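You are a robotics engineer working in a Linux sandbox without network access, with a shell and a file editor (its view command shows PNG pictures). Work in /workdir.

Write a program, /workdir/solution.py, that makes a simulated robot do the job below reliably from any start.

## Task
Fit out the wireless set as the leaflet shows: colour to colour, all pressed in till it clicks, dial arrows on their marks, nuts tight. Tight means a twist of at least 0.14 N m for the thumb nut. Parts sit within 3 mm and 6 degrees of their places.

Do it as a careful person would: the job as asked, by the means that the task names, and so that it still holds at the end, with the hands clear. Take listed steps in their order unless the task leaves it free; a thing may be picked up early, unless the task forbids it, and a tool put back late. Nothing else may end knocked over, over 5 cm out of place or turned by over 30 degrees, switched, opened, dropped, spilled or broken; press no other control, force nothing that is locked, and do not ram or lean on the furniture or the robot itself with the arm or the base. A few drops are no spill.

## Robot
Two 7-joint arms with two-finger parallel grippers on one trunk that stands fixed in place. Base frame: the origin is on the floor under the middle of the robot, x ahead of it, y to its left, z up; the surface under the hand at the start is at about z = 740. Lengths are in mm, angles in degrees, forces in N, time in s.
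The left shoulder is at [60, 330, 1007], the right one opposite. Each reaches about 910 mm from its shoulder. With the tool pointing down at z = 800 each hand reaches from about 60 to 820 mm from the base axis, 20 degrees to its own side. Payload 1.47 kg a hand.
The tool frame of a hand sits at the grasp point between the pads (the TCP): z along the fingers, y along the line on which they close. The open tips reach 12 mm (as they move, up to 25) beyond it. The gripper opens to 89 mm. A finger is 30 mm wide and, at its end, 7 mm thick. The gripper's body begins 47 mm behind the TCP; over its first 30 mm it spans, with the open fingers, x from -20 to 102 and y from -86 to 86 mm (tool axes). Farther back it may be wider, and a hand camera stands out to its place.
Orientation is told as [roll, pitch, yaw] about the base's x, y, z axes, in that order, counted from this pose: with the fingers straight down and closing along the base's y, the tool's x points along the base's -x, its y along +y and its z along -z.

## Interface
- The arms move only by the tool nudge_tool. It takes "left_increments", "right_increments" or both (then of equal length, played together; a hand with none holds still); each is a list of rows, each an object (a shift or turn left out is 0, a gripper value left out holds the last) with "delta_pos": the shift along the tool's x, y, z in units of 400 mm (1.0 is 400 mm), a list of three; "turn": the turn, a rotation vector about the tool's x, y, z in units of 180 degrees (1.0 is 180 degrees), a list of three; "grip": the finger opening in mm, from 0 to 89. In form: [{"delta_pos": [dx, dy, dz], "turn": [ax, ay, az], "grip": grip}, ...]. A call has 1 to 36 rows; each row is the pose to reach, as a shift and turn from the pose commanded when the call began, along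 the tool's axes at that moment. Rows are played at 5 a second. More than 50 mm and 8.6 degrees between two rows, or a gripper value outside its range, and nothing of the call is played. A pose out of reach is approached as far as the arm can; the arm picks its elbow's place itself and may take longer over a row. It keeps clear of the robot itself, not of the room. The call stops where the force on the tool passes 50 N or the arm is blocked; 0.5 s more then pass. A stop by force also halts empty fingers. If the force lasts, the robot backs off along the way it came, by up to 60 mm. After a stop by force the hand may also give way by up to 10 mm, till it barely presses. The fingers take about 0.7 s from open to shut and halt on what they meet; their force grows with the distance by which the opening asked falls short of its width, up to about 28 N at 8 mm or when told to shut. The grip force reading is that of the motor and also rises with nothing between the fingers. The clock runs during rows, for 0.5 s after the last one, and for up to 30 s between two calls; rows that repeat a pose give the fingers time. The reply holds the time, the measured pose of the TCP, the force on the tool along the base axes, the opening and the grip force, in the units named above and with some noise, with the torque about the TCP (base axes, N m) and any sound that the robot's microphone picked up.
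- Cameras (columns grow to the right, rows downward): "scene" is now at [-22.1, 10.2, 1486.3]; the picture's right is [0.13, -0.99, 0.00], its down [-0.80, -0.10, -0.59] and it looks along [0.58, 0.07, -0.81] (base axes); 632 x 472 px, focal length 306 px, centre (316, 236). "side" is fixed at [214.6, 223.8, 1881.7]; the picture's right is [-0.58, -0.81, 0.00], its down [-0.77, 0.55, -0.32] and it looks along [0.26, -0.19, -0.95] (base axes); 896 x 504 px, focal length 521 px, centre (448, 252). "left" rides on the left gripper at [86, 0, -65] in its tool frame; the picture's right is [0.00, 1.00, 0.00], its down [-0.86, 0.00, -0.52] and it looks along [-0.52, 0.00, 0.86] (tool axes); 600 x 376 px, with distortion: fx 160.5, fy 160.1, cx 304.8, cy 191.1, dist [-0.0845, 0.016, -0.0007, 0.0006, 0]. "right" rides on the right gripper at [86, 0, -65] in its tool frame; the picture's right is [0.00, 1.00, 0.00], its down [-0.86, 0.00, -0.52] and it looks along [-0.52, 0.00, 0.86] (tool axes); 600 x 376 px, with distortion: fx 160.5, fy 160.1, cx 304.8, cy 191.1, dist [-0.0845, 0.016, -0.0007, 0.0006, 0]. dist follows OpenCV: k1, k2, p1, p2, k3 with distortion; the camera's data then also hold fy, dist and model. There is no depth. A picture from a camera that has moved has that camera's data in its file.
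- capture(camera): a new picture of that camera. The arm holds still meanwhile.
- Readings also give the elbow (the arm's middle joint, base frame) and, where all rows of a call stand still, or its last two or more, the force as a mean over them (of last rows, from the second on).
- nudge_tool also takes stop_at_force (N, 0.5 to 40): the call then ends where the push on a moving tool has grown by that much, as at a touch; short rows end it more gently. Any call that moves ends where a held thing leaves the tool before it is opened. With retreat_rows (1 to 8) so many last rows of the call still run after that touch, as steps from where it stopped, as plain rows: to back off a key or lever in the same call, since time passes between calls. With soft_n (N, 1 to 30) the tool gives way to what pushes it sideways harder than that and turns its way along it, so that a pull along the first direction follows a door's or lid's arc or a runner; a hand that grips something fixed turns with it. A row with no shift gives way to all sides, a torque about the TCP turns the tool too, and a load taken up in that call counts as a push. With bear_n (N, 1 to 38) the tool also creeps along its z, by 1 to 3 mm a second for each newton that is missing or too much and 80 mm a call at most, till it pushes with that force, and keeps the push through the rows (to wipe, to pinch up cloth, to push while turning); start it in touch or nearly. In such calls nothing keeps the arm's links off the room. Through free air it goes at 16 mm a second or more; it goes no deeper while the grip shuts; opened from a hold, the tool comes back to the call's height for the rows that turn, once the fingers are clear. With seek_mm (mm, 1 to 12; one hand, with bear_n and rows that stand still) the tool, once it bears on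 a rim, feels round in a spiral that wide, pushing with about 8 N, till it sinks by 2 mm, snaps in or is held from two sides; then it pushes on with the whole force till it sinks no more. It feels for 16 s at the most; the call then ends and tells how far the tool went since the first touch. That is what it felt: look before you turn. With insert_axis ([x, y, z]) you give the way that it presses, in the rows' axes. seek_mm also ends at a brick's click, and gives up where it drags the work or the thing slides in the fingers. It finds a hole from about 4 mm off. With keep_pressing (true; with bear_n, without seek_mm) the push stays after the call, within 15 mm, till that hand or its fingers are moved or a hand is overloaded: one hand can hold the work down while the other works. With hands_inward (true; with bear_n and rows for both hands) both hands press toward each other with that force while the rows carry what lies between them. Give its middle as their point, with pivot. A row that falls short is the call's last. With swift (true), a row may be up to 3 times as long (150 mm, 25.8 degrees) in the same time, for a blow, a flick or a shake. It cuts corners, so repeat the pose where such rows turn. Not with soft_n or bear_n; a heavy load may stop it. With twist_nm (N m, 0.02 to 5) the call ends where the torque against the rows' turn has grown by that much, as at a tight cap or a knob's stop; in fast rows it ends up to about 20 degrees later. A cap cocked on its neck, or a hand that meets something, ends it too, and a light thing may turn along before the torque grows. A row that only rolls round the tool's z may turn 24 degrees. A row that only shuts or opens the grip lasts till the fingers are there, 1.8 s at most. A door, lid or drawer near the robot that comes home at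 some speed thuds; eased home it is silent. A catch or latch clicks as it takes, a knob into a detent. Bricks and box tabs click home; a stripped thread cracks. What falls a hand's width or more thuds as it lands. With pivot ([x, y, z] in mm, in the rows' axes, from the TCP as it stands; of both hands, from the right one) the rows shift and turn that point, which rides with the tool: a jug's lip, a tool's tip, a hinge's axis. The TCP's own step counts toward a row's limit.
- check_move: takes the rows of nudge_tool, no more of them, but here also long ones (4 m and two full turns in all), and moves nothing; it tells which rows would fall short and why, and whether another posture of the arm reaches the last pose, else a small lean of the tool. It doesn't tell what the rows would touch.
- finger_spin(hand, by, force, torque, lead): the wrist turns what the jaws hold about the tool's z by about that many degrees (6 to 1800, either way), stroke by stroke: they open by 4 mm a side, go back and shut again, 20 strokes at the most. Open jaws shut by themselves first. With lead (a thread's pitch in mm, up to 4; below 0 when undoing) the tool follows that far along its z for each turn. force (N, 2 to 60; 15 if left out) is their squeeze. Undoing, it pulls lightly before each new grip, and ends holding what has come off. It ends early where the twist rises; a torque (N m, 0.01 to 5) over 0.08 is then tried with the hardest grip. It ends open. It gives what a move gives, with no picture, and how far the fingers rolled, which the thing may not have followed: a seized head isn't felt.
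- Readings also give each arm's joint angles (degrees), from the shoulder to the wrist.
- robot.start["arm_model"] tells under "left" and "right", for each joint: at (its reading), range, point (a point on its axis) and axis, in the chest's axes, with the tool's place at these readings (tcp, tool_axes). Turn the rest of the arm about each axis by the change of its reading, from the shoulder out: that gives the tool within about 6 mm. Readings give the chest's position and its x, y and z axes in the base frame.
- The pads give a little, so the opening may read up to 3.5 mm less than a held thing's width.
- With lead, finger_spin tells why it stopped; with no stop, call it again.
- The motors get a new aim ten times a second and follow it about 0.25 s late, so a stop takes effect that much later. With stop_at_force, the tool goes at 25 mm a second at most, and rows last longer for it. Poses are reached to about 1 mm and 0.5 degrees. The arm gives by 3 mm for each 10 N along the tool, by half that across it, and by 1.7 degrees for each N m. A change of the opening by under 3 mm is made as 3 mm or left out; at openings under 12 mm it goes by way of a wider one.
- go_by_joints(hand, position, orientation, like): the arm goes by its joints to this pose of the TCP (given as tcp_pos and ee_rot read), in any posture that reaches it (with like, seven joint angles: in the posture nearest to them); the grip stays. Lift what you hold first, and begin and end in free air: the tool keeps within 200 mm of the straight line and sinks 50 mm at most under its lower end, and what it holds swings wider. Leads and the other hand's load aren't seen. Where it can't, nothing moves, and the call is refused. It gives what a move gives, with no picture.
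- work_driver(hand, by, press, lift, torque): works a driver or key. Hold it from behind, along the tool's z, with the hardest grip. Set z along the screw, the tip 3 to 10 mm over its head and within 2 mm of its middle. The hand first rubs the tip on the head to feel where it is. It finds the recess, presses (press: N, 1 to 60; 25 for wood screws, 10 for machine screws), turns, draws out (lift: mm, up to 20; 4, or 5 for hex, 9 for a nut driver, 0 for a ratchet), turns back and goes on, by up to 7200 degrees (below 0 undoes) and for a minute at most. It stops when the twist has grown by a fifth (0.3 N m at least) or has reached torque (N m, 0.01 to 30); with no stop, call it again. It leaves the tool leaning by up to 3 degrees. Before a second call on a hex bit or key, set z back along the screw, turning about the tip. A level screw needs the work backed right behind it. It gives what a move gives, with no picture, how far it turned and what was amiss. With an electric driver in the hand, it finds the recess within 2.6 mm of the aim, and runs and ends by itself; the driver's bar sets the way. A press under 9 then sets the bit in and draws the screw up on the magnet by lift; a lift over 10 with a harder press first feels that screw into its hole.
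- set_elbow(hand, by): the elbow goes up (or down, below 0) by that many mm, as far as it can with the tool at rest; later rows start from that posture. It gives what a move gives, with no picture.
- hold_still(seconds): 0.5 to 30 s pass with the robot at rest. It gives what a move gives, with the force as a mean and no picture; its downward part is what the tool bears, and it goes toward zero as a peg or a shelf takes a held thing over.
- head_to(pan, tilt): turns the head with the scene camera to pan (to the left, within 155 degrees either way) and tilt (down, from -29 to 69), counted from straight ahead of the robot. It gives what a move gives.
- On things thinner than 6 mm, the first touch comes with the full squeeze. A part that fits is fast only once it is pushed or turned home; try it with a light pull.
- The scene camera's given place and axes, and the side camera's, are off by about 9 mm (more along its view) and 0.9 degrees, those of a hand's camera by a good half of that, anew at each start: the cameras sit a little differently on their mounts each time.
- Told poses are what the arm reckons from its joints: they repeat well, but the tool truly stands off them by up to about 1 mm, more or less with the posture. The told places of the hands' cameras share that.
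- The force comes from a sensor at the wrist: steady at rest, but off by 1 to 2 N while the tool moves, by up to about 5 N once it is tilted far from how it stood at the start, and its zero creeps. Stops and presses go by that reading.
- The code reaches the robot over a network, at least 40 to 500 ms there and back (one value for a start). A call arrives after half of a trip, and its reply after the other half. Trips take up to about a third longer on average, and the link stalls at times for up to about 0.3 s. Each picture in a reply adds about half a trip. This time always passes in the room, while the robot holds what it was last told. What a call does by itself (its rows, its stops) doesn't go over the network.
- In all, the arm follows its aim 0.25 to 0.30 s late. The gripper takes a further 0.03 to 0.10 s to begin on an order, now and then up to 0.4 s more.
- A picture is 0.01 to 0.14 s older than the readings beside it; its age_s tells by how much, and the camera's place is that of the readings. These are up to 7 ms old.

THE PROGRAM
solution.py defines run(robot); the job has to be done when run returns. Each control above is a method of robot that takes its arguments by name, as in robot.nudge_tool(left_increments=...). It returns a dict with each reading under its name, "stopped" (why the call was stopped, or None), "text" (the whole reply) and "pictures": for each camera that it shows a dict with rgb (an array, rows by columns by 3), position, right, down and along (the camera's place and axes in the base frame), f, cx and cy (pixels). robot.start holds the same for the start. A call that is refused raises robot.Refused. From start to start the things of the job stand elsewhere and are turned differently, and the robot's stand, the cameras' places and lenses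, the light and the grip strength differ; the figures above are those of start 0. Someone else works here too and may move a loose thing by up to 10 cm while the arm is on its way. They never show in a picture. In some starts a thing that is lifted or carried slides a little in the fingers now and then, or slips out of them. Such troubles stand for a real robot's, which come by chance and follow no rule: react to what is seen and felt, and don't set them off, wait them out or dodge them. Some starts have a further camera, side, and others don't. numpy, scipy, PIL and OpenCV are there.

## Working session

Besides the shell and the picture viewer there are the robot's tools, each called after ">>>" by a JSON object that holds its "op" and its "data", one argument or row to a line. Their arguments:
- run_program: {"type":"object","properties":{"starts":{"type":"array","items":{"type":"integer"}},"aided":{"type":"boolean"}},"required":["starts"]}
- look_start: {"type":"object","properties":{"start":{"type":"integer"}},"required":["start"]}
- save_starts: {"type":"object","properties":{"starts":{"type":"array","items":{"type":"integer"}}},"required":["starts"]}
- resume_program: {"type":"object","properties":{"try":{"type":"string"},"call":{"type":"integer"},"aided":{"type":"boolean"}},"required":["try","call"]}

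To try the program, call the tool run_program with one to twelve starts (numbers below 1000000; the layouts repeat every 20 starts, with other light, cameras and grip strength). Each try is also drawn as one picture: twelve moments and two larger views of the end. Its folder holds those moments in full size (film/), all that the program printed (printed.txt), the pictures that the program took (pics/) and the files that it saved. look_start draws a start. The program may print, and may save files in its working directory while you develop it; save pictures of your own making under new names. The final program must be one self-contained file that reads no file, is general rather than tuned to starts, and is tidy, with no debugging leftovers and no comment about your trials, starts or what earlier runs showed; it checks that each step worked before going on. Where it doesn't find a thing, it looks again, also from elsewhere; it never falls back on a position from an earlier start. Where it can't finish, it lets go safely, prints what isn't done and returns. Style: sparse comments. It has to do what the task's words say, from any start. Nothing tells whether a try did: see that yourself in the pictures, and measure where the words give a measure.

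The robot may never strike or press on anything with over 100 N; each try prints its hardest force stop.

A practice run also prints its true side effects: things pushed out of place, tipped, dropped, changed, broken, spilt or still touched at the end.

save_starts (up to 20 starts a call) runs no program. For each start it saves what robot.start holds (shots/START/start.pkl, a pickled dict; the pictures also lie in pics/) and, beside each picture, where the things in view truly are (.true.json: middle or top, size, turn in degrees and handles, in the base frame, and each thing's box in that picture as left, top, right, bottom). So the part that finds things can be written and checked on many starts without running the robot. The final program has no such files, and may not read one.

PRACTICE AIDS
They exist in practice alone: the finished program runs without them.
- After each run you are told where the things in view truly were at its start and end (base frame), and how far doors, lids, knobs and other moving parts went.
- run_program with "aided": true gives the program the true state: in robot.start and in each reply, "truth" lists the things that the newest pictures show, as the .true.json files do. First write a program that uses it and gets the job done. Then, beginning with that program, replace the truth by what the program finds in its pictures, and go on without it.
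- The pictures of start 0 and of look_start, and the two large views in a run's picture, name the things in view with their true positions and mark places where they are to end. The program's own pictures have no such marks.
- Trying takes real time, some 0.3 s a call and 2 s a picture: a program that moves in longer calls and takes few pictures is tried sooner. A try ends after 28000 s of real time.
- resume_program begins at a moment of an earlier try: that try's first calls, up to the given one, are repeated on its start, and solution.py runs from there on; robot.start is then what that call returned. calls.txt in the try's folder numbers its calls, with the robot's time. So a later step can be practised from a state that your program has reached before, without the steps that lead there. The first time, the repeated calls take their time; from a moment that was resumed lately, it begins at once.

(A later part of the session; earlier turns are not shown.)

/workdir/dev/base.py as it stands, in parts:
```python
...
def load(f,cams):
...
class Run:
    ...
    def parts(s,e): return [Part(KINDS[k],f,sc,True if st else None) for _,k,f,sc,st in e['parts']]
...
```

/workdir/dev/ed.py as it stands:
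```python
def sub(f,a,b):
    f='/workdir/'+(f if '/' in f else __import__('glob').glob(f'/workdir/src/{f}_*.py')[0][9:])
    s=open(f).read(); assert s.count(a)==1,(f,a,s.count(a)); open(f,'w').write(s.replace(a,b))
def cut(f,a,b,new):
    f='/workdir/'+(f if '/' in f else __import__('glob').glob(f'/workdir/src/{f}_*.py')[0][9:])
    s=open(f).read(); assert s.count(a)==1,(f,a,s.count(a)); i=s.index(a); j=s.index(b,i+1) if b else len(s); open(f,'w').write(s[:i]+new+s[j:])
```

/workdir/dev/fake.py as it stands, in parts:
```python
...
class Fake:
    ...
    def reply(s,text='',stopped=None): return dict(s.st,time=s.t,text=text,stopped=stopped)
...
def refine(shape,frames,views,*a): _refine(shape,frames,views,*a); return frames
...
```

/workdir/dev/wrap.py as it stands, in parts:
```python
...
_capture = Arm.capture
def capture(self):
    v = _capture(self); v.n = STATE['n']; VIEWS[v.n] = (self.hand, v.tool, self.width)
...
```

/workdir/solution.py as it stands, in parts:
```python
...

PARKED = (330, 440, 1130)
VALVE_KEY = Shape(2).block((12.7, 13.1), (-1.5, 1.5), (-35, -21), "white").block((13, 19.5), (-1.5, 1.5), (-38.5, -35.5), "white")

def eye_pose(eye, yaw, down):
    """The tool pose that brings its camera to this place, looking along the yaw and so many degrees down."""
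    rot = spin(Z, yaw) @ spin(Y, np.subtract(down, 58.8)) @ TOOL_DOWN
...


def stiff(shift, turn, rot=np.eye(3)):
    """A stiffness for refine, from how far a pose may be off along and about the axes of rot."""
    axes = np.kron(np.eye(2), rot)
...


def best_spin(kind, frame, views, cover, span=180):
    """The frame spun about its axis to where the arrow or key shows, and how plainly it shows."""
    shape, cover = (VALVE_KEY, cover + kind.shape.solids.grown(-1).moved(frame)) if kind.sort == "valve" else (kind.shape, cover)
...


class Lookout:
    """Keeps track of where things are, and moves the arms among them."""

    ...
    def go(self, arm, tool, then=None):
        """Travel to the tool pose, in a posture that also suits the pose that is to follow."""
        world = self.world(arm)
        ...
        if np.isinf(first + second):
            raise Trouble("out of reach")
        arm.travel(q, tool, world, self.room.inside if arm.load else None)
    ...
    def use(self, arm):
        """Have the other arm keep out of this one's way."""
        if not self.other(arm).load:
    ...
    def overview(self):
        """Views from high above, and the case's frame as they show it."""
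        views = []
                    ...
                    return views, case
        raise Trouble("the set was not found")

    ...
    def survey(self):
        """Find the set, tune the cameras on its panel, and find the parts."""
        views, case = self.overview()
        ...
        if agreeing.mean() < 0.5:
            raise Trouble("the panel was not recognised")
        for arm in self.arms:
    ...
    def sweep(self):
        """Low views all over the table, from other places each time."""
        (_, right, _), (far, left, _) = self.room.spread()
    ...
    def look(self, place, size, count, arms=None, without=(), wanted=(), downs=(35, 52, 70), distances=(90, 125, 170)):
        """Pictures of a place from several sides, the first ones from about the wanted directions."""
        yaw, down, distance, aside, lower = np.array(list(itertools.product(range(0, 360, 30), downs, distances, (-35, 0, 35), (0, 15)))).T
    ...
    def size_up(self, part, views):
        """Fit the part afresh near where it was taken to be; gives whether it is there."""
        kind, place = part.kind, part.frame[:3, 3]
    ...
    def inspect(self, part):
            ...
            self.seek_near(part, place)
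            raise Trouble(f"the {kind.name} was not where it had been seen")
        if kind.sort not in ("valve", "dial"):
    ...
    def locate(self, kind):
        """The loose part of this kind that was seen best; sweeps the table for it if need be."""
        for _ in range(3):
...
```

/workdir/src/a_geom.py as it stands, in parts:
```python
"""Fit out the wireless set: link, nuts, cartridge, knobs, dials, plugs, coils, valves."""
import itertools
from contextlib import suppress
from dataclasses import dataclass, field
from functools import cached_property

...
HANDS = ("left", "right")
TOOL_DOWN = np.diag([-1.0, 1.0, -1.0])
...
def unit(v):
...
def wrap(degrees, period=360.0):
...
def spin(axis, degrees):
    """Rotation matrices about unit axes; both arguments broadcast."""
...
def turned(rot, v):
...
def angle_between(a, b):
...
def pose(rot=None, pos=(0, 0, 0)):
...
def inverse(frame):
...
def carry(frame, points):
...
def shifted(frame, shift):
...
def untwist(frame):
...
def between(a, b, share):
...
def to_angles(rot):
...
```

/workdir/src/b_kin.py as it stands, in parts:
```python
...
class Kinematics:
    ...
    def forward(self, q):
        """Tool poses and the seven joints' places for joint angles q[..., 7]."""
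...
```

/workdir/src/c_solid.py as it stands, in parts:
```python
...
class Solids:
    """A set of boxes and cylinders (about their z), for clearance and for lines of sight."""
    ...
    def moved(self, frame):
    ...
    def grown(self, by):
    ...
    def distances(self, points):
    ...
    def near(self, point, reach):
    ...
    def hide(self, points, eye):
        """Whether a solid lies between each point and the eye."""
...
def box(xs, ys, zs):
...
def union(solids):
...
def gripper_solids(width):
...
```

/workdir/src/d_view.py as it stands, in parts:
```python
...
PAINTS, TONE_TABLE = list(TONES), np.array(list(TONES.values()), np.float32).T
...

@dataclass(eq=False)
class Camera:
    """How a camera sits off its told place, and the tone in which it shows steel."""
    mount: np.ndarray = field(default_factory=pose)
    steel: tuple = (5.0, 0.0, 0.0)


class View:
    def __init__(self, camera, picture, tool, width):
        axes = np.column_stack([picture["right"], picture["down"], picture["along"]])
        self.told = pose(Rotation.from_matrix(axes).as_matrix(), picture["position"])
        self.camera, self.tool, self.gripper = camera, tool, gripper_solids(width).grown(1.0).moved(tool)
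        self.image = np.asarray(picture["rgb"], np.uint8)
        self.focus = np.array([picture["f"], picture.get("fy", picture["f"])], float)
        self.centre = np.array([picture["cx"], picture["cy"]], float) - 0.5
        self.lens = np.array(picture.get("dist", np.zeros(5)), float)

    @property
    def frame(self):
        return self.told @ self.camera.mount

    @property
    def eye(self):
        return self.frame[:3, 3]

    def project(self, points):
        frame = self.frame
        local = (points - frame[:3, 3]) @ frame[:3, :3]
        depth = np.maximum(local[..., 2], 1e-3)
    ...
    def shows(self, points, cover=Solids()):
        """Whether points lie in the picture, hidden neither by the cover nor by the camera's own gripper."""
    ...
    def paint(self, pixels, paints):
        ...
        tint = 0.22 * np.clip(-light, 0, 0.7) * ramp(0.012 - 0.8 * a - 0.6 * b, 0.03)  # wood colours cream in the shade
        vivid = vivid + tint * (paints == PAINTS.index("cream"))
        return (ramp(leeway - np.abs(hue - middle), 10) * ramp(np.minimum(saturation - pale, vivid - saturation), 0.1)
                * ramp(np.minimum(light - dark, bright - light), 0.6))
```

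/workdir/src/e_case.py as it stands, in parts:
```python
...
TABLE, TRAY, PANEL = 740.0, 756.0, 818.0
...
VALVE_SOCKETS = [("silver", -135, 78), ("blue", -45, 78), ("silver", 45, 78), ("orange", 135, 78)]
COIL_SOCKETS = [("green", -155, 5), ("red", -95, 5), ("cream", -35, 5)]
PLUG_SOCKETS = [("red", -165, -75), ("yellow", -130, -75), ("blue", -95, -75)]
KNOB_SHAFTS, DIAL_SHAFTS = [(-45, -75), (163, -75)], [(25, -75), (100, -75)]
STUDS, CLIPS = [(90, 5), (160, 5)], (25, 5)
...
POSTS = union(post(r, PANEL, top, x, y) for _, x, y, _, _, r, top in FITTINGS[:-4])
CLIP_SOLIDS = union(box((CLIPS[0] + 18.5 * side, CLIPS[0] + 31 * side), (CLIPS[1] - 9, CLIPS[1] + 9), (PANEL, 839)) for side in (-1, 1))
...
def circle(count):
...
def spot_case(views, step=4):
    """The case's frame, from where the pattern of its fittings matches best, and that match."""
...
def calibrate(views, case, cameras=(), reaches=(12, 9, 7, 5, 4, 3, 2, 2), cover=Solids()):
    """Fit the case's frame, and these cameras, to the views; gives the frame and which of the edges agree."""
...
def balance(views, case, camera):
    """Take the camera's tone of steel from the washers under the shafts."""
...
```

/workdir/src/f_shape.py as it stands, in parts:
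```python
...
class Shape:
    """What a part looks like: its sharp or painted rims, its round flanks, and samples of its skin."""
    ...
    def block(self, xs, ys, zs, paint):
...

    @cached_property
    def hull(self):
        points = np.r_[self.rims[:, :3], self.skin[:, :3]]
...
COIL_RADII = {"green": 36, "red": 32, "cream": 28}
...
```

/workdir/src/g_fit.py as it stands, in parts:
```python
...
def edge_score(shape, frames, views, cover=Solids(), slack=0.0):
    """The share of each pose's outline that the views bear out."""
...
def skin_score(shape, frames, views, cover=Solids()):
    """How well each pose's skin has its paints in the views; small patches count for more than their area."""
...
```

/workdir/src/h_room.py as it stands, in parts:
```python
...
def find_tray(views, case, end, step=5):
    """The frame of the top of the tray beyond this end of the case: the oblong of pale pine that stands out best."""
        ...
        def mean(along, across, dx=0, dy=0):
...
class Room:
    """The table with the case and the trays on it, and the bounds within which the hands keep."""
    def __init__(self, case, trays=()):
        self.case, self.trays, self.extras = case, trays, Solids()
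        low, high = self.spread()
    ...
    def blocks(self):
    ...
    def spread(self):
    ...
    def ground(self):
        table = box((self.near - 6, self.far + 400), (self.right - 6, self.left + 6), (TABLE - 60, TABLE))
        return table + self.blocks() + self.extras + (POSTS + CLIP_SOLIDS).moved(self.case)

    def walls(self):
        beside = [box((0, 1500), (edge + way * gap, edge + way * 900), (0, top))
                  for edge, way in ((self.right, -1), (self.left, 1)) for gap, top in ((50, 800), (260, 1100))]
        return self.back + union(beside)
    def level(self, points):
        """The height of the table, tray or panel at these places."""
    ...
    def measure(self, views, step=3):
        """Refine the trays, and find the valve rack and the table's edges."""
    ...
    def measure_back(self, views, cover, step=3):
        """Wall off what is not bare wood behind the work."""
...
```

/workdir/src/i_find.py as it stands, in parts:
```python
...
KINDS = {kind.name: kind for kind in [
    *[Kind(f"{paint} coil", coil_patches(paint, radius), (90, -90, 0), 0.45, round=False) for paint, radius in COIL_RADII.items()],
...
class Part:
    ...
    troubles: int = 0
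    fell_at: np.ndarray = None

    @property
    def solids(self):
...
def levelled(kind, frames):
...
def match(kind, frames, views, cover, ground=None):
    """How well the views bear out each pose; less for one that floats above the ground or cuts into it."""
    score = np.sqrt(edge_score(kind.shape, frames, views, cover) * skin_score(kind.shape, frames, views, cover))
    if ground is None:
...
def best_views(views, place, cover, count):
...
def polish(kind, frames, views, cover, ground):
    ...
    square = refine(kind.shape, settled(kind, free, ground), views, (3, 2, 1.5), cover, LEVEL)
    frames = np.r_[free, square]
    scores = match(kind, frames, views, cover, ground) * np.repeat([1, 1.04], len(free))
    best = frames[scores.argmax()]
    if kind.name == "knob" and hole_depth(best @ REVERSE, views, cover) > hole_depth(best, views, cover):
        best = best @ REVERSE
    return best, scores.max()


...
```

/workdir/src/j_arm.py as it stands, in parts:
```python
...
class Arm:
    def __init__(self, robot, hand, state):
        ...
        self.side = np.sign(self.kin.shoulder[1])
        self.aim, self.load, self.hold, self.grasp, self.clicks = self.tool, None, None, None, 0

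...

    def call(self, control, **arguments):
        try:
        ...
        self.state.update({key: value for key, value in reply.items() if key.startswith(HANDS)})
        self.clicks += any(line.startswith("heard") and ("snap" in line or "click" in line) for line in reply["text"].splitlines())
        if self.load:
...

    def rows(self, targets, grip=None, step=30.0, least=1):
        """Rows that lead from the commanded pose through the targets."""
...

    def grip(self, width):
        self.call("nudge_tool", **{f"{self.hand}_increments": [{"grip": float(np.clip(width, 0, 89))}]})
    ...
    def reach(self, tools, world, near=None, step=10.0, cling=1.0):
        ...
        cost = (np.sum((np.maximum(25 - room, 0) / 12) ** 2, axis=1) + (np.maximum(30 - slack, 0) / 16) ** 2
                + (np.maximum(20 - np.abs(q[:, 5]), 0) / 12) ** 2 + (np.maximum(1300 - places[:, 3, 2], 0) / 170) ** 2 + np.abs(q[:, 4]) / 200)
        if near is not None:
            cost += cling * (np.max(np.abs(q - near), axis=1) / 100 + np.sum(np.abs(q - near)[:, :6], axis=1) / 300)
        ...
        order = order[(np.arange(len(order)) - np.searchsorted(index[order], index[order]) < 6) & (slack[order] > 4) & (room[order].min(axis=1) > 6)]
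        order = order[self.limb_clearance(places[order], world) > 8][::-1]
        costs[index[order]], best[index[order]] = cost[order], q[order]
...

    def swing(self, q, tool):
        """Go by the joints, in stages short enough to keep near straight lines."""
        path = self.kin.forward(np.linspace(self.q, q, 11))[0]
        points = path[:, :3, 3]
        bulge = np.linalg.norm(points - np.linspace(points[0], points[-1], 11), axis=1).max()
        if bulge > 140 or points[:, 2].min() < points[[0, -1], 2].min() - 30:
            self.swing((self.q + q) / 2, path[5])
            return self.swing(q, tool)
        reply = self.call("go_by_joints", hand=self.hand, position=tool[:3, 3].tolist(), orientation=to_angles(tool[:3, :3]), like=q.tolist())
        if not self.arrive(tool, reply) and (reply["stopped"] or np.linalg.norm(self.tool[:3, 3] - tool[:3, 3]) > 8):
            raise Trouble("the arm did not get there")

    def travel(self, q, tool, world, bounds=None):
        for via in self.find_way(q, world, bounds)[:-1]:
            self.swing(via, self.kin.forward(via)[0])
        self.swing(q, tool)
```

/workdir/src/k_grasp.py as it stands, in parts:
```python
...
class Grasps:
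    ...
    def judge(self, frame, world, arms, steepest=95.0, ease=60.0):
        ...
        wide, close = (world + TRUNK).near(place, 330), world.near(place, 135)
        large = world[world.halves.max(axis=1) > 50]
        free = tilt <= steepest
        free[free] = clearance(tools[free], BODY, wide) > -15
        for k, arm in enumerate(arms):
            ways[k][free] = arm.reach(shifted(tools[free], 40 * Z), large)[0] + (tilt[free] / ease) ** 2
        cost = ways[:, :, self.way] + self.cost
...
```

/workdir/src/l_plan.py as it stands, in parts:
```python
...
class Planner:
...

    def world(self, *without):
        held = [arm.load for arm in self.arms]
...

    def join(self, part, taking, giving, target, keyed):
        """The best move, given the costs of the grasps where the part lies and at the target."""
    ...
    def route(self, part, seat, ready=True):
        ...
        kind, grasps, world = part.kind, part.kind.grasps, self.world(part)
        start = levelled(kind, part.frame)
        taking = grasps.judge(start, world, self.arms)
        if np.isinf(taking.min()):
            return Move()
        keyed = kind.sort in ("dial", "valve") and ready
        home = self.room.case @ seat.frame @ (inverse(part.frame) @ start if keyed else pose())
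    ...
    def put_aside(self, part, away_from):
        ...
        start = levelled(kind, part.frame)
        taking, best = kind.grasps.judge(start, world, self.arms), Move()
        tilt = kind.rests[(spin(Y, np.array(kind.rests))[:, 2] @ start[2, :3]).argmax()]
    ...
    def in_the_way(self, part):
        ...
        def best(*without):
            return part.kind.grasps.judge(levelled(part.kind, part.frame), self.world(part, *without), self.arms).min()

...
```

View /tmp/a.png

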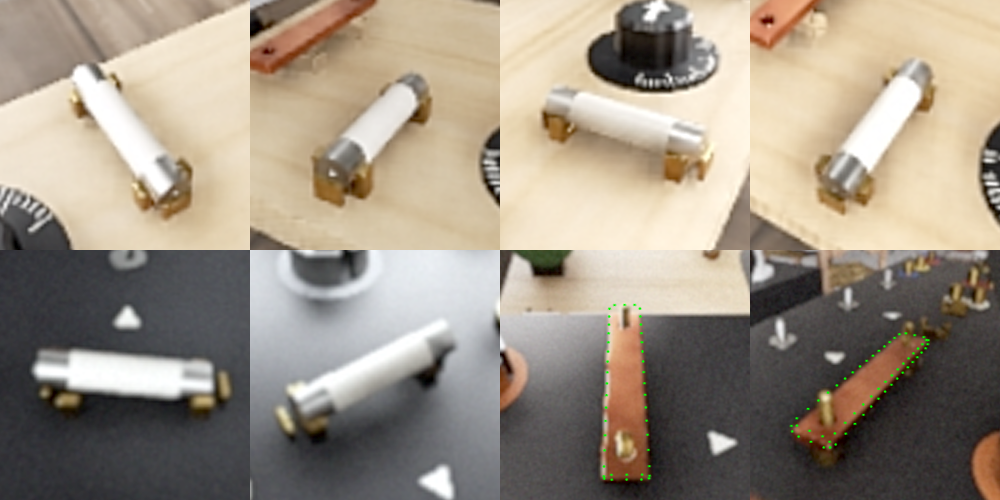

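```bash
cd /workdir && cp -r src /workdir/dev/src_bak1 && cat > /tmp/e1.py <<'E'
exec(open('/workdir/dev/ed.py').read())
sub('a','import itertools\nfrom contextlib import suppress\n','import itertools\nfrom contextlib import suppress\nfrom copy import copy\n')
# colours
sub('d','''        vivid = vivid + tint * (paints == PAINTS.index("cream"))
''','''        vivid = vivid + tint * (paints == PAINTS.index("cream"))
        redder = 9 * np.clip(-light - 0.4, 0, 1.6) * (paints == PAINTS.index("brass"))
        middle, leeway = middle + redder, leeway + redder
''')
# room
sub('h','''        return table + self.blocks() + self.extras + (POSTS + CLIP_SOLIDS).moved(self.case)
''','''        return table + self.blocks() + self.extras

    def fittings(self):
        return (POSTS + CLIP_SOLIDS).moved(self.case) + self.holders
''')
sub('h','self.case, self.trays, self.extras = case, trays, Solids()','self.case, self.trays, self.extras, self.holders = case, trays, Solids(), Solids()')
# fits
sub('i','''    fell_at: np.ndarray = None
''','''    fell_at: np.ndarray = None
    missed: list = field(default_factory=list)
''')
sub('i','score = np.sqrt(edge_score(kind.shape, frames, views, cover) * skin','score = np.sqrt(edge_score(kind.shape, frames, views, cover, 0.3) * skin')
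sub('i','''    frames = np.r_[free, square]
    scores = match(kind, frames, views, cover, ground) * np.repeat([1, 1.04], len(free))
    best = frames[scores.argmax()]
''','''    frames, props = np.r_[free, square], np.sum(ground.distances(carry(free, kind.shape.hull)).min(axis=1) < 2.5, axis=1)
    scores = match(kind, frames, views, cover, ground)
    pick = np.argmax(scores * np.r_[np.where(props > 1, 0.95, 0.8), np.ones(len(square))])
    best = frames[pick]
''')
sub('i','    return best, scores.max()\n','    return best, scores[pick]\n')
sub('i','''

@dataclass(eq=False)
class Part:''','''
HOLDERS = {"link": union(box((15 * side, 21 * side), (-15, 15), (-10, -2.4)) for side in (-1, 1)),
           "cartridge": union(box((-3, 10), (-10, 10), (17 * side, 29 * side)) for side in (-1, 1))}


@dataclass(eq=False)
class Part:''')
# arm
sub('j','self.aim, self.load, self.hold, self.grasp, self.clicks = self.tool, None, None, None, 0','self.aim, self.stopped, self.load, self.hold, self.grasp = self.tool, None, None, None, None')
sub('j','''    def call(self, control, **arguments):''','''    @property
    def clicks(self):
        return self.state["clicks"]

    def call(self, control, **arguments):''')
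cut('j','        self.clicks += any(','    def capture','''        self.state["clicks"] += any(line.startswith("heard") and ("snap" in line or "click" in line) for line in reply["text"].splitlines())
        self.stopped = reply["stopped"]
        if self.load:
            self.load.frame = self.tool @ self.hold

''')
cut('j','    def rows(self','    def grip(self','''    def rows(self, targets, grip=None, step=30.0):
        """Rows that lead from the commanded pose through the targets."""
        frames = [self.aim]
        for target in targets:
            start, way = frames[-1], untwist(inverse(frames[-1]) @ target)
            count = int(max(1, np.ceil(np.linalg.norm(way[:3]) / step), np.ceil(np.linalg.norm(way[3:]) / min(8, step))))
            frames += [between(start, target, (k + 1) / count) for k in range(count)]
        if len(frames) > 37:
            return self.rows(targets, grip, step * 1.1)
        ways = [untwist(inverse(self.aim) @ frame) for frame in frames[1:]]
        extra = {} if grip is None else {"grip": float(np.clip(grip, 0, 89))}
        return [{"delta_pos": (way[:3] / 400).tolist(), "turn": (way[3:] / 180).tolist(), **extra} for way in ways]

    def arrive(self, target):
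        miss = untwist(inverse(target) @ self.tool)
        there = not self.stopped and np.linalg.norm(miss[:3]) < 1.6 and np.linalg.norm(miss[3:]) < 1
        self.aim = target if there else self.tool
        return there

    def nudge(self, *targets, grip=None, step=30.0, **options):
        """Move in straight lines; gives whether the tool got there."""
        self.call("nudge_tool", **{f"{self.hand}_increments": self.rows(targets, grip, step)}, **options)
        return self.arrive(targets[-1])

    def move(self, *targets, grip=None, step=10.0):
        """Move through free air, and make up for a miss."""
        if not (self.nudge(*targets, grip=grip, step=step) or self.stopped):
            self.nudge(targets[-1], step=step)
        if self.stopped:
            raise Trouble(f"the {self.hand} hand was stopped: {self.stopped}")

    def bear(self, force, seek):
        """Feel downward for a hole and push into it."""
        down = (-self.aim[2, :3]).tolist()
        self.call("nudge_tool", **{f"{self.hand}_increments": self.rows([self.aim] * 3)}, bear_n=force, seek_mm=seek, insert_axis=down)
        self.aim = self.tool

''')
sub('j','''+ np.abs(q[:, 4]) / 200)''','''
                + (q[:, 2] / 80) ** 2 + np.abs(q[:, 4]) / 200)''')
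sub('j','/ 170) ** 2 \n','/ 170) ** 2\n')
sub('j','''        order = order[self.limb_clearance(places[order], world) > 8][::-1]''','''        order = order[self.limb_clearance(places[order], world[world.halves.max(axis=1) > 50]) > 8][::-1]''')
cut('j','    def swing(self',None,'''    def swing(self, q, tool):
        """Go by the joints, in stages short enough to keep near straight lines."""
        path, turn = self.kin.forward(np.linspace(self.q, q, 11))[0], np.abs(q - self.q).max()
        points = path[:, :3, 3]
        bulge = np.linalg.norm(points - np.linspace(points[0], points[-1], 11), axis=1).max()
        if bulge < 140 and points[:, 2].min() > points[[0, -1], 2].min() - 30:
            with suppress(Trouble):
                self.call("go_by_joints", hand=self.hand, position=tool[:3, 3].tolist(), orientation=to_angles(tool[:3, :3]), like=q.tolist())
                return self.arrive(tool)
        if turn < 30:
            return self.nudge(*path[2:-1:2], tool, step=20)
        half = (self.q + q) / 2
        self.swing(half, path[5])
        if not self.stopped and np.abs(self.q - half).max() < 15:
            self.swing(q, tool)

    def travel(self, q, tool, world, bounds=None):
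        """Follow a clear way to the tool pose, planning anew where the arm strays from it."""
        for _ in range(3):
            for via in self.find_way(q, world, bounds):
                self.swing(via, tool if via is q else self.kin.forward(via)[0])
                if self.stopped:
                    raise Trouble(f"the {self.hand} arm was stopped: {self.stopped}")
                if np.abs(self.q - via).max() > 15:
                    break
            miss = untwist(inverse(tool) @ self.tool)
            if np.abs(miss).max() < 5:
                return
        raise Trouble(f"the {self.hand} arm did not get there")


''')
sub('k','''        large = world[world.halves.max(axis=1) > 50]
''','')
sub('k','40 * Z), large)','40 * Z), world)')
# plan
cut('l','@dataclass(eq=False)\nclass Seat','@dataclass\nclass Grip','''@dataclass(eq=False)
class Seat:
    """Where a part belongs, in the case's frame; how far above that it enters, and below what height it is surely in."""
    kind: Kind
    frame: np.ndarray
    entry: float
    snug: float
    done: bool = False

    @property
    def force(self):
        return 10 if self.kind.name in ("link", "nut") else 38


def leaflet():
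    upright = np.eye(3)
    steps = [("link", np.mean(STUDS, axis=0), 829.5, 17, 5, upright)]
    steps += [("nut", stud, 839.2, 12, 9, upright) for stud in STUDS]
    steps += [("cartridge", CLIPS, 828, 15, 6, spin(Y, 90))]
    steps += [("knob", shaft, 832, 13, 8, upright) for shaft in KNOB_SHAFTS]
    steps += [("dial", shaft, 832, 13, 8, upright) for shaft in DIAL_SHAFTS]
    steps += [(f"{paint} plug", place, 839.2, 11, 6.5, upright) for paint, *place in PLUG_SOCKETS]
    steps += [(f"{paint} coil", place, 844.5 + COIL_RADII[paint], 12, 7, upright) for paint, *place in COIL_SOCKETS]
    steps += [(f"{paint} valve", place, 867, 17, 4.5, spin(Z, -90)) for paint, *place in VALVE_SOCKETS]
    return [Seat(KINDS[name], pose(rot, [*place, z]), entry, snug) for name, place, z, entry, snug, rot in steps]


''')
cut('l','    def world(self','    def join','''    def ground(self, *without):
        held = [arm.load for arm in self.arms]
        return self.room.ground() + union(part.solids for part in self.parts if part not in (*without, *held))

    def world(self, *without):
        return self.ground(*without) + self.room.fittings() + self.room.walls()

    def takings(self, part, *without):
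        """The costs of the grasps where the part lies; those like the ones that missed it cost more."""
        start, grasps = levelled(part.kind, part.frame), part.kind.grasps
        cost, tools = grasps.judge(start, self.world(part, *without), self.arms), (start @ grasps.copies)[:, None] @ grasps.frames
        for tool in part.missed:
            lean, roll = (angle_between(tools[..., :3, k], tool[:3, k]) for k in (2, 1))
            cost += 3 * np.exp(-(lean ** 2 + wrap(roll, 180) ** 2) / 30 ** 2)
        return cost

''')
sub('l','''        start = levelled(kind, part.frame)
        taking = grasps.judge(start, world, self.arms)
''','''        start, taking = levelled(kind, part.frame), self.takings(part)
''')
sub('l','taking, best = kind.grasps.judge(start, world, self.arms), Move()','taking, best = self.takings(part), Move()')
sub('l','return part.kind.grasps.judge(levelled(part.kind, part.frame), self.world(part, *without), self.arms).min()','return self.takings(part, *without).min()')
E
python /tmp/e1.py
cat > src/m_look.py <<'E'
# ---------------------------------------------------------------- looking

PARKED = (330, 440, 1130)
VALVE_KEY = Shape(2).block((12.7, 13.1), (-1.5, 1.5), (-35, -21), "white").block((13, 19.5), (-1.5, 1.5), (-38.5, -35.5), "white")


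def eye_pose(eye, yaw, down):
    """The tool pose that brings its camera to this place, looking along the yaw and so many degrees down."""
    rot = spin(Z, yaw) @ spin(Y, np.subtract(down, 58.8)) @ TOOL_DOWN
    return pose(rot, eye - turned(rot, CAMERA[:3, 3]))


def stiff(shift, turn, rot=np.eye(3)):
    """A stiffness for refine, from how far a pose may be off along and about the axes of rot."""
    axes = np.kron(np.eye(2), rot)
    return axes @ np.diag(4 / np.square(np.r_[np.broadcast_to(shift, 3), np.broadcast_to(turn, 3)])) @ axes.T


def corrected(view, seen, true):
    """The view, moved so that what it showed at one frame lies at the other."""
    view = copy(view)
    view.told = true @ inverse(seen) @ view.told
    return view


def best_spin(kind, frame, views, cover, span=180):
    """The frame spun about its axis to where the arrow or key shows, and how plainly it shows."""
    views = [corrected(view, shifted(frame, seen[:3, 3] - frame[:3, 3]), frame) for view in views
             for seen in refine(kind.shape, frame[None], [view], (2, 1.5, 1), cover, stiff(1.0, 0.2))]
    shape, cover = (VALVE_KEY, cover + kind.shape.solids.grown(-1).moved(frame)) if kind.sort == "valve" else (kind.shape, cover)
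    frames = frame @ pose(spin(Z, np.arange(-span, span, 1.0)))
    scores = np.sqrt(edge_score(shape, frames, views, cover) * skin_score(shape, frames, views, cover))
    return frames[ndimage.gaussian_filter1d(scores, 2).argmax()], scores.max()


class Lookout:
    """Keeps track of where things are, and moves the arms among them."""

    def __init__(self, robot):
        state = dict(robot.start, clicks=0)
        self.arms = [Arm(robot, hand, state) for hand in HANDS]
        self.parts = [Part(seat.kind) for seat in leaflet()]
        self.room, self.planner, self.ghosts, self.sweeps = None, None, [], 0

    def other(self, arm):
        return self.arms[arm is self.arms[0]]

    def loose(self):
        return [part for part in self.parts if not part.seat]

    def world(self, arm):
        things = self.planner.world() if self.planner else box((200, 1500), (-1500, 1500), (0, 1010))
        return things + self.other(arm).solids()

    def cover(self, part):
        """What may hide the part from a camera."""
        return self.planner.world(part).grown(-0.7).near(part.frame[:3, 3], 200)

    def go(self, arm, tool, then=None):
        """Travel to the tool pose, in a posture that also suits the pose that is to follow."""
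        world = self.world(arm)
        first, (q,) = arm.reach((tool if then is None else then)[None], world, arm.q, 2.5)
        second, (q,) = arm.reach(tool[None], world, q, 1.25, 6.0)
        if np.isinf(first + second):
            raise Trouble("out of reach")
        arm.travel(q, tool, world, self.room.inside if arm.load else None)

    def park(self, arm):
        place = np.multiply(PARKED, (1, arm.side, 1))
        if np.linalg.norm(arm.tool[:3, 3] - place) > 20:
            tools = pose(spin(Z, np.arange(0, 360, 30)) @ TOOL_DOWN, place)
            self.go(arm, tools[arm.reach(tools, Solids(), arm.q, cling=3.0)[0].argmin()])

    def use(self, arm):
        """Have the other arm keep out of this one's way."""
        if not self.other(arm).load:
            self.park(self.other(arm))

    def peek(self, arm, tool, room=0.0):
        """A picture from this pose, raised till the hand has so much room; none if the arm can't get there."""
        with suppress(Trouble):
            self.use(arm)
            if arm.width < 85:
                arm.grip(89)
            tools = shifted(tool, np.outer(np.arange(0, 150, 5), Z))
            self.go(arm, tools[np.argmax(clearance(tools, arm.spheres(), self.planner.world()) > room)])
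            return [arm.capture()]
        return []

    def overview(self):
        """Views from high above, and the case's frame as they show it."""
        views = []
        for x, apart, yaw, down in ((314, 330, 0, 59), (560, 340, 180, 79), (480, 250, 180, 85), (640, 420, 180, 70)):
            for arm in self.arms:
                with suppress(Trouble):
                    self.go(arm, eye_pose([x, 70 + arm.side * apart, 1160], yaw, down))
                    views.append(arm.capture())
            if len(views) >= 4:
                case, likeness = spot_case(views)
                if likeness > 0.2:
                    return views, case
        raise Trouble("the set was not found")

    def view_panel(self, case):
        views = []
        for arm in self.arms:
            for yaw, down in ((-100, 60), (-140, 85), (180, 50), (130, 85), (90, 75)):
                eye = case[:3, 3] + (-20, 80 * arm.side, PANEL) - 195 * spin(Z, arm.side * yaw) @ spin(Y, down) @ X
                views += self.peek(arm, eye_pose(np.minimum(eye, (self.room.far - 45, 1e4, 1e4)), arm.side * yaw, down), 38)
        return views

    def survey(self):
        """Find the set, tune the cameras on its panel, and find the parts."""
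        views, case = self.overview()
        room = self.room = Room(case)
        room.extras = box((0, 1500), (-1500, 1500), (0, 865))
        self.planner = Planner(room, self.arms, self.parts)
        close = self.view_panel(case)
        room.case, agreeing = calibrate(close, case, [arm.camera for arm in self.arms])
        if agreeing.mean() < 0.5:
            raise Trouble("the panel was not recognised")
        for arm in self.arms:
            balance(close, room.case, arm.camera)
        room.trays = np.array([find_tray(views, room.case, end) for end in (-1, 1)])
        low = self.sweep()
        room.measure(views + low)
        room.measure_back(views + low, Solids())
        self.find(self.parts, low)
        found = [part for part in self.parts if part.frame is not None]
        room.measure_back(views + low, union(part.solids for part in found))
        room.holders = union(HOLDERS[part.kind.name].moved(levelled(part.kind, part.frame)) for part in found
                             if part.kind.name in HOLDERS and room.level(part.frame[:3, 3]) == TRAY)

    def sweep(self):
        """Low views all over the table, from other places each time."""
        (_, right, _), (far, left, _) = self.room.spread()
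        ahead, aside, down = ((0, 0, 74), (-40, 70, 88), (20, -60, 58))[self.sweeps % 3]
        self.sweeps += 1
        xs, ys = far + ahead - np.array([50, 150, 250, 350]), np.linspace(left + 30, right - 30, 6) + aside
        lanes = [(self.arms[0], ys[2::-1]), (self.arms[1], ys[3:])]
        return [view for arm, own in lanes for lane, y in enumerate(own) for x in xs[::(-1) ** lane]
                for view in self.peek(arm, eye_pose([x, y, 898 + down], 180, down), 10)]

    def find(self, parts, views, near=None, ghosts=()):
        """Look for these parts in the views, all over the table or about a place, but not where the ghosts are."""
        room = self.room
        low, high = np.array([room.near, room.right, 0]), np.array([room.far + 70, room.left, PANEL + 1 if self.sweeps > 1 else TRAY + 1])
        if near is not None:
            low, high = np.maximum(low, near - 170), np.r_[np.minimum(high, near + 170)[:2], PANEL + 1]
        for part in parts:
            part.frame = None
        if parts and views and np.all(high - low > 40):
            find_parts(parts, [part for part in self.parts if part not in parts] + list(ghosts), views, room, low, high)

    def look(self, place, size, count, arms=None, without=(), wanted=(), downs=(35, 52, 70), distances=(90, 125, 170)):
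        """Pictures of a place from several sides, the first ones from about the wanted directions."""
        yaw, down, distance, aside, lower = np.array(list(itertools.product(range(0, 360, 30), downs, distances, (-35, 0, 35), (0, 15)))).T
        rays, arms = spin(Z, yaw) @ spin(Y, down) @ X, arms or self.arms
        eyes = place - rays * (distance + size)[:, None]
        tools, spheres = eye_pose(eyes, yaw + aside, down + lower), np.r_[finger_spheres(89)[np.r_[0:8, 34:46]], BODY]
        points, holder = place + np.r_[circle(5) * 0.6, [0.4 * Z]] * size, union(arm.solids() for arm in self.arms if arm.load)
        cover = self.planner.world(*without).grown(-0.7) + union(gripper_solids(arm.width).moved(arm.tool) for arm in self.arms if arm.load)
        cost = distance / 40 + np.abs(aside) / 50 + 8 * cover.near(place, 200).hide(*np.broadcast_arrays(points, eyes[:, None])).mean(axis=1)
        tips = carry(tools, spheres[:8, :3])
        cost[(clearance(tools, spheres, self.planner.world() + holder.grown(10)) < 15) | np.any(tips[..., 2] < self.room.level(tips) + 40, axis=1)] = np.inf
        views, wanted = [], list(wanted)
        for _ in range(count + 4):
            total = cost + (angle_between(-rays, wanted[len(views)]) / 12 if len(views) < len(wanted) else 0)
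            best = np.argsort(total)[:200]
            costs = np.array([arm.reach(tools[best], self.room.walls() + holder, arm.q)[0] + total[best]
                              + 2 * (bool(views) and arm.camera is not views[-1].camera) for arm in arms])
            if np.isinf(costs.min()):
                break
            pick = best[costs.min(axis=0).argmin()]
            new = self.peek(arms[costs.min(axis=1).argmin()], tools[pick])
            cost += (9 if new else 2) * np.maximum(1 - angle_between(rays, rays[pick]) / 100, 0) ** 2
            cost[pick], views = np.inf, views + new
            if len(views) == count:
                break
        return views

    def size_up(self, part, views):
        """Fit the part afresh near where it was taken to be; gives whether it is there."""
        kind, place = part.kind, part.frame[:3, 3]
        cover, ground = self.cover(part), self.planner.ground(part).near(place, 90)
        if not views:
            return False
        fits = [polish(kind, part.frame[None], views, cover, ground)]
        if fits[0][1] < kind.sure or kind.sort in ("nut", "knob", "dial", "plug"):
            patch = kind.patches[0]
            fits.append(fit_at(kind, patch, carry(fits[0][0], patch.anchors).mean(axis=0), views, cover, ground))
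        frame, part.score = max(fits, key=lambda fit: fit[1])
        there = part.score > kind.sure * max(0.6, 0.8 - 0.05 * part.troubles)
        if there:
            part.frame = frame
        return there

    def inspect(self, part):
        """Make sure of the poses of the part and its neighbours from close by; gives whether its arrow or key, if any, is known too."""
        kind, place, axis = part.kind, part.frame[:3, 3], part.frame[:3, 2]
        ends = [axis + 0.6 * Z, 0.6 * Z - axis] if kind.name == "knob" and abs(axis[2]) < 0.6 else []
        views = self.look(place, kind.size, 3, without=[part], wanted=ends)
        there = self.size_up(part, views)
        if 0.5 * kind.sure < part.score < 0.9 * kind.sure:
            views += self.look(place, kind.size, 2, without=[part], wanted=[unseen_side(views, place)])
            there = self.size_up(part, views)
        if not there:
            self.lose(part)
            self.seek_near(part, place)
            raise Trouble(f"the {kind.name} was not where it had been seen")
        for other in self.loose():
            if other is not part and other.solids.distance(place) < kind.size + 35 and not self.size_up(other, views):
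                frame = other.frame
                self.find([other], views, place)
                other.frame = other.frame if other.frame is not None and other.score > other.kind.sure else frame
        return not kind.keyed or (part.frame[2, 2] > (0.97 if kind.sort == "valve" else 0.3) and self.find_key(part, views))

    def find_key(self, part, views):
        """Spin the part's frame to its arrow or key; gives whether that was seen."""
        kind, place = part.kind, part.frame[:3, 3]
        for _ in range(3):
            frame, plainness = best_spin(kind, part.frame, views, self.cover(part))
            if plainness > 0.3:
                break
            views += self.look(place, kind.size, 1, without=[part], wanted=[unseen_side(views, place)])
        else:
            return False
        if kind.sort == "valve":
            views += self.look(carry(frame, [(17, 0, -32)])[0], 10, 1, without=[part], wanted=[frame[:3, 0] + 0.7 * Z])
            frame = best_spin(kind, frame, views, self.cover(part), 25)[0]
        part.frame = frame
        return True

    def lose(self, part):
        self.ghosts.append(Part(part.kind, part.frame))
        part.frame = None

    def seek_near(self, part, place):
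        place = place * (1, 1, 0) + (self.room.level(place) + 15) * Z
        self.find([part], self.look(place, 70, 4, downs=(55, 75), distances=(130, 160)), place)

    def follow_case(self, views, start=None, reaches=(5, 3, 2)):
        """The case's frame as these views show it, if they do."""
        cover = union(part.solids for part in self.parts).grown(1).moved(inverse(self.room.case))
        case, agreeing = calibrate(views, self.room.case if start is None else start, (), reaches, cover)
        return (case, True) if agreeing.sum() > 25 and agreeing.mean() > 0.5 else (self.room.case, False)

    def review(self):
        """Sweep the table again: follow the case, check the loose parts and look for the missing ones."""
        views, room = self.sweep(), self.room
        close = best_views(views, room.case[:3, 3] + PANEL * Z, Solids(), 6)
        case, seen = self.follow_case(close)
        if not seen:
            case = self.follow_case(close, spot_case(close)[0], (12, 8, 5, 3, 2))[0]
        for part in self.parts:
            if part.seat:
                part.frame = case @ inverse(room.case) @ part.frame
        room.case = case
        lost = [part for part in self.loose() if part.frame is None or not self.size_up(part, best_views(views, part.frame[:3, 3], self.cover(part), 6))]
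        self.find(lost, views, ghosts=self.ghosts)
        self.ghosts = []

    def locate(self, kind):
        """The loose part of this kind that was seen best; sweeps the table for it if need be."""
        for tries in range(4):
            seen = [part for part in self.loose() if part.kind is kind and part.frame is not None]
            if seen:
                return max(seen, key=lambda part: part.score - part.troubles / 10)
            if tries < 3 and self.sweeps < MOST_SWEEPS:
                self.review()
        return None


E
python - <<'E'
exec(open('/workdir/dev/ed.py').read())
sub('m','PARKED = (330, 440, 1130)\n','PARKED, MOST_SWEEPS = (330, 440, 1130), 15\n')
sub('m','''def best_spin(''','''def unseen_side(views, place):
    return 0.7 * Z - unit(sum((unit(view.eye - place) for view in views), 0 * Z) * (1, 1, 0))


def best_spin(''')
sub('i','''    @cached_property
    def grasps''','''    @property
    def keyed(self):
        return self.sort in ("dial", "valve")

    @property
    def size(self):
        return np.linalg.norm(self.shape.hull, axis=1).max()

    @cached_property
    def grasps''')
sub('l','keyed = kind.sort in ("dial", "valve") and ready','keyed = kind.keyed and ready')
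E
```

```text
(no output)
```

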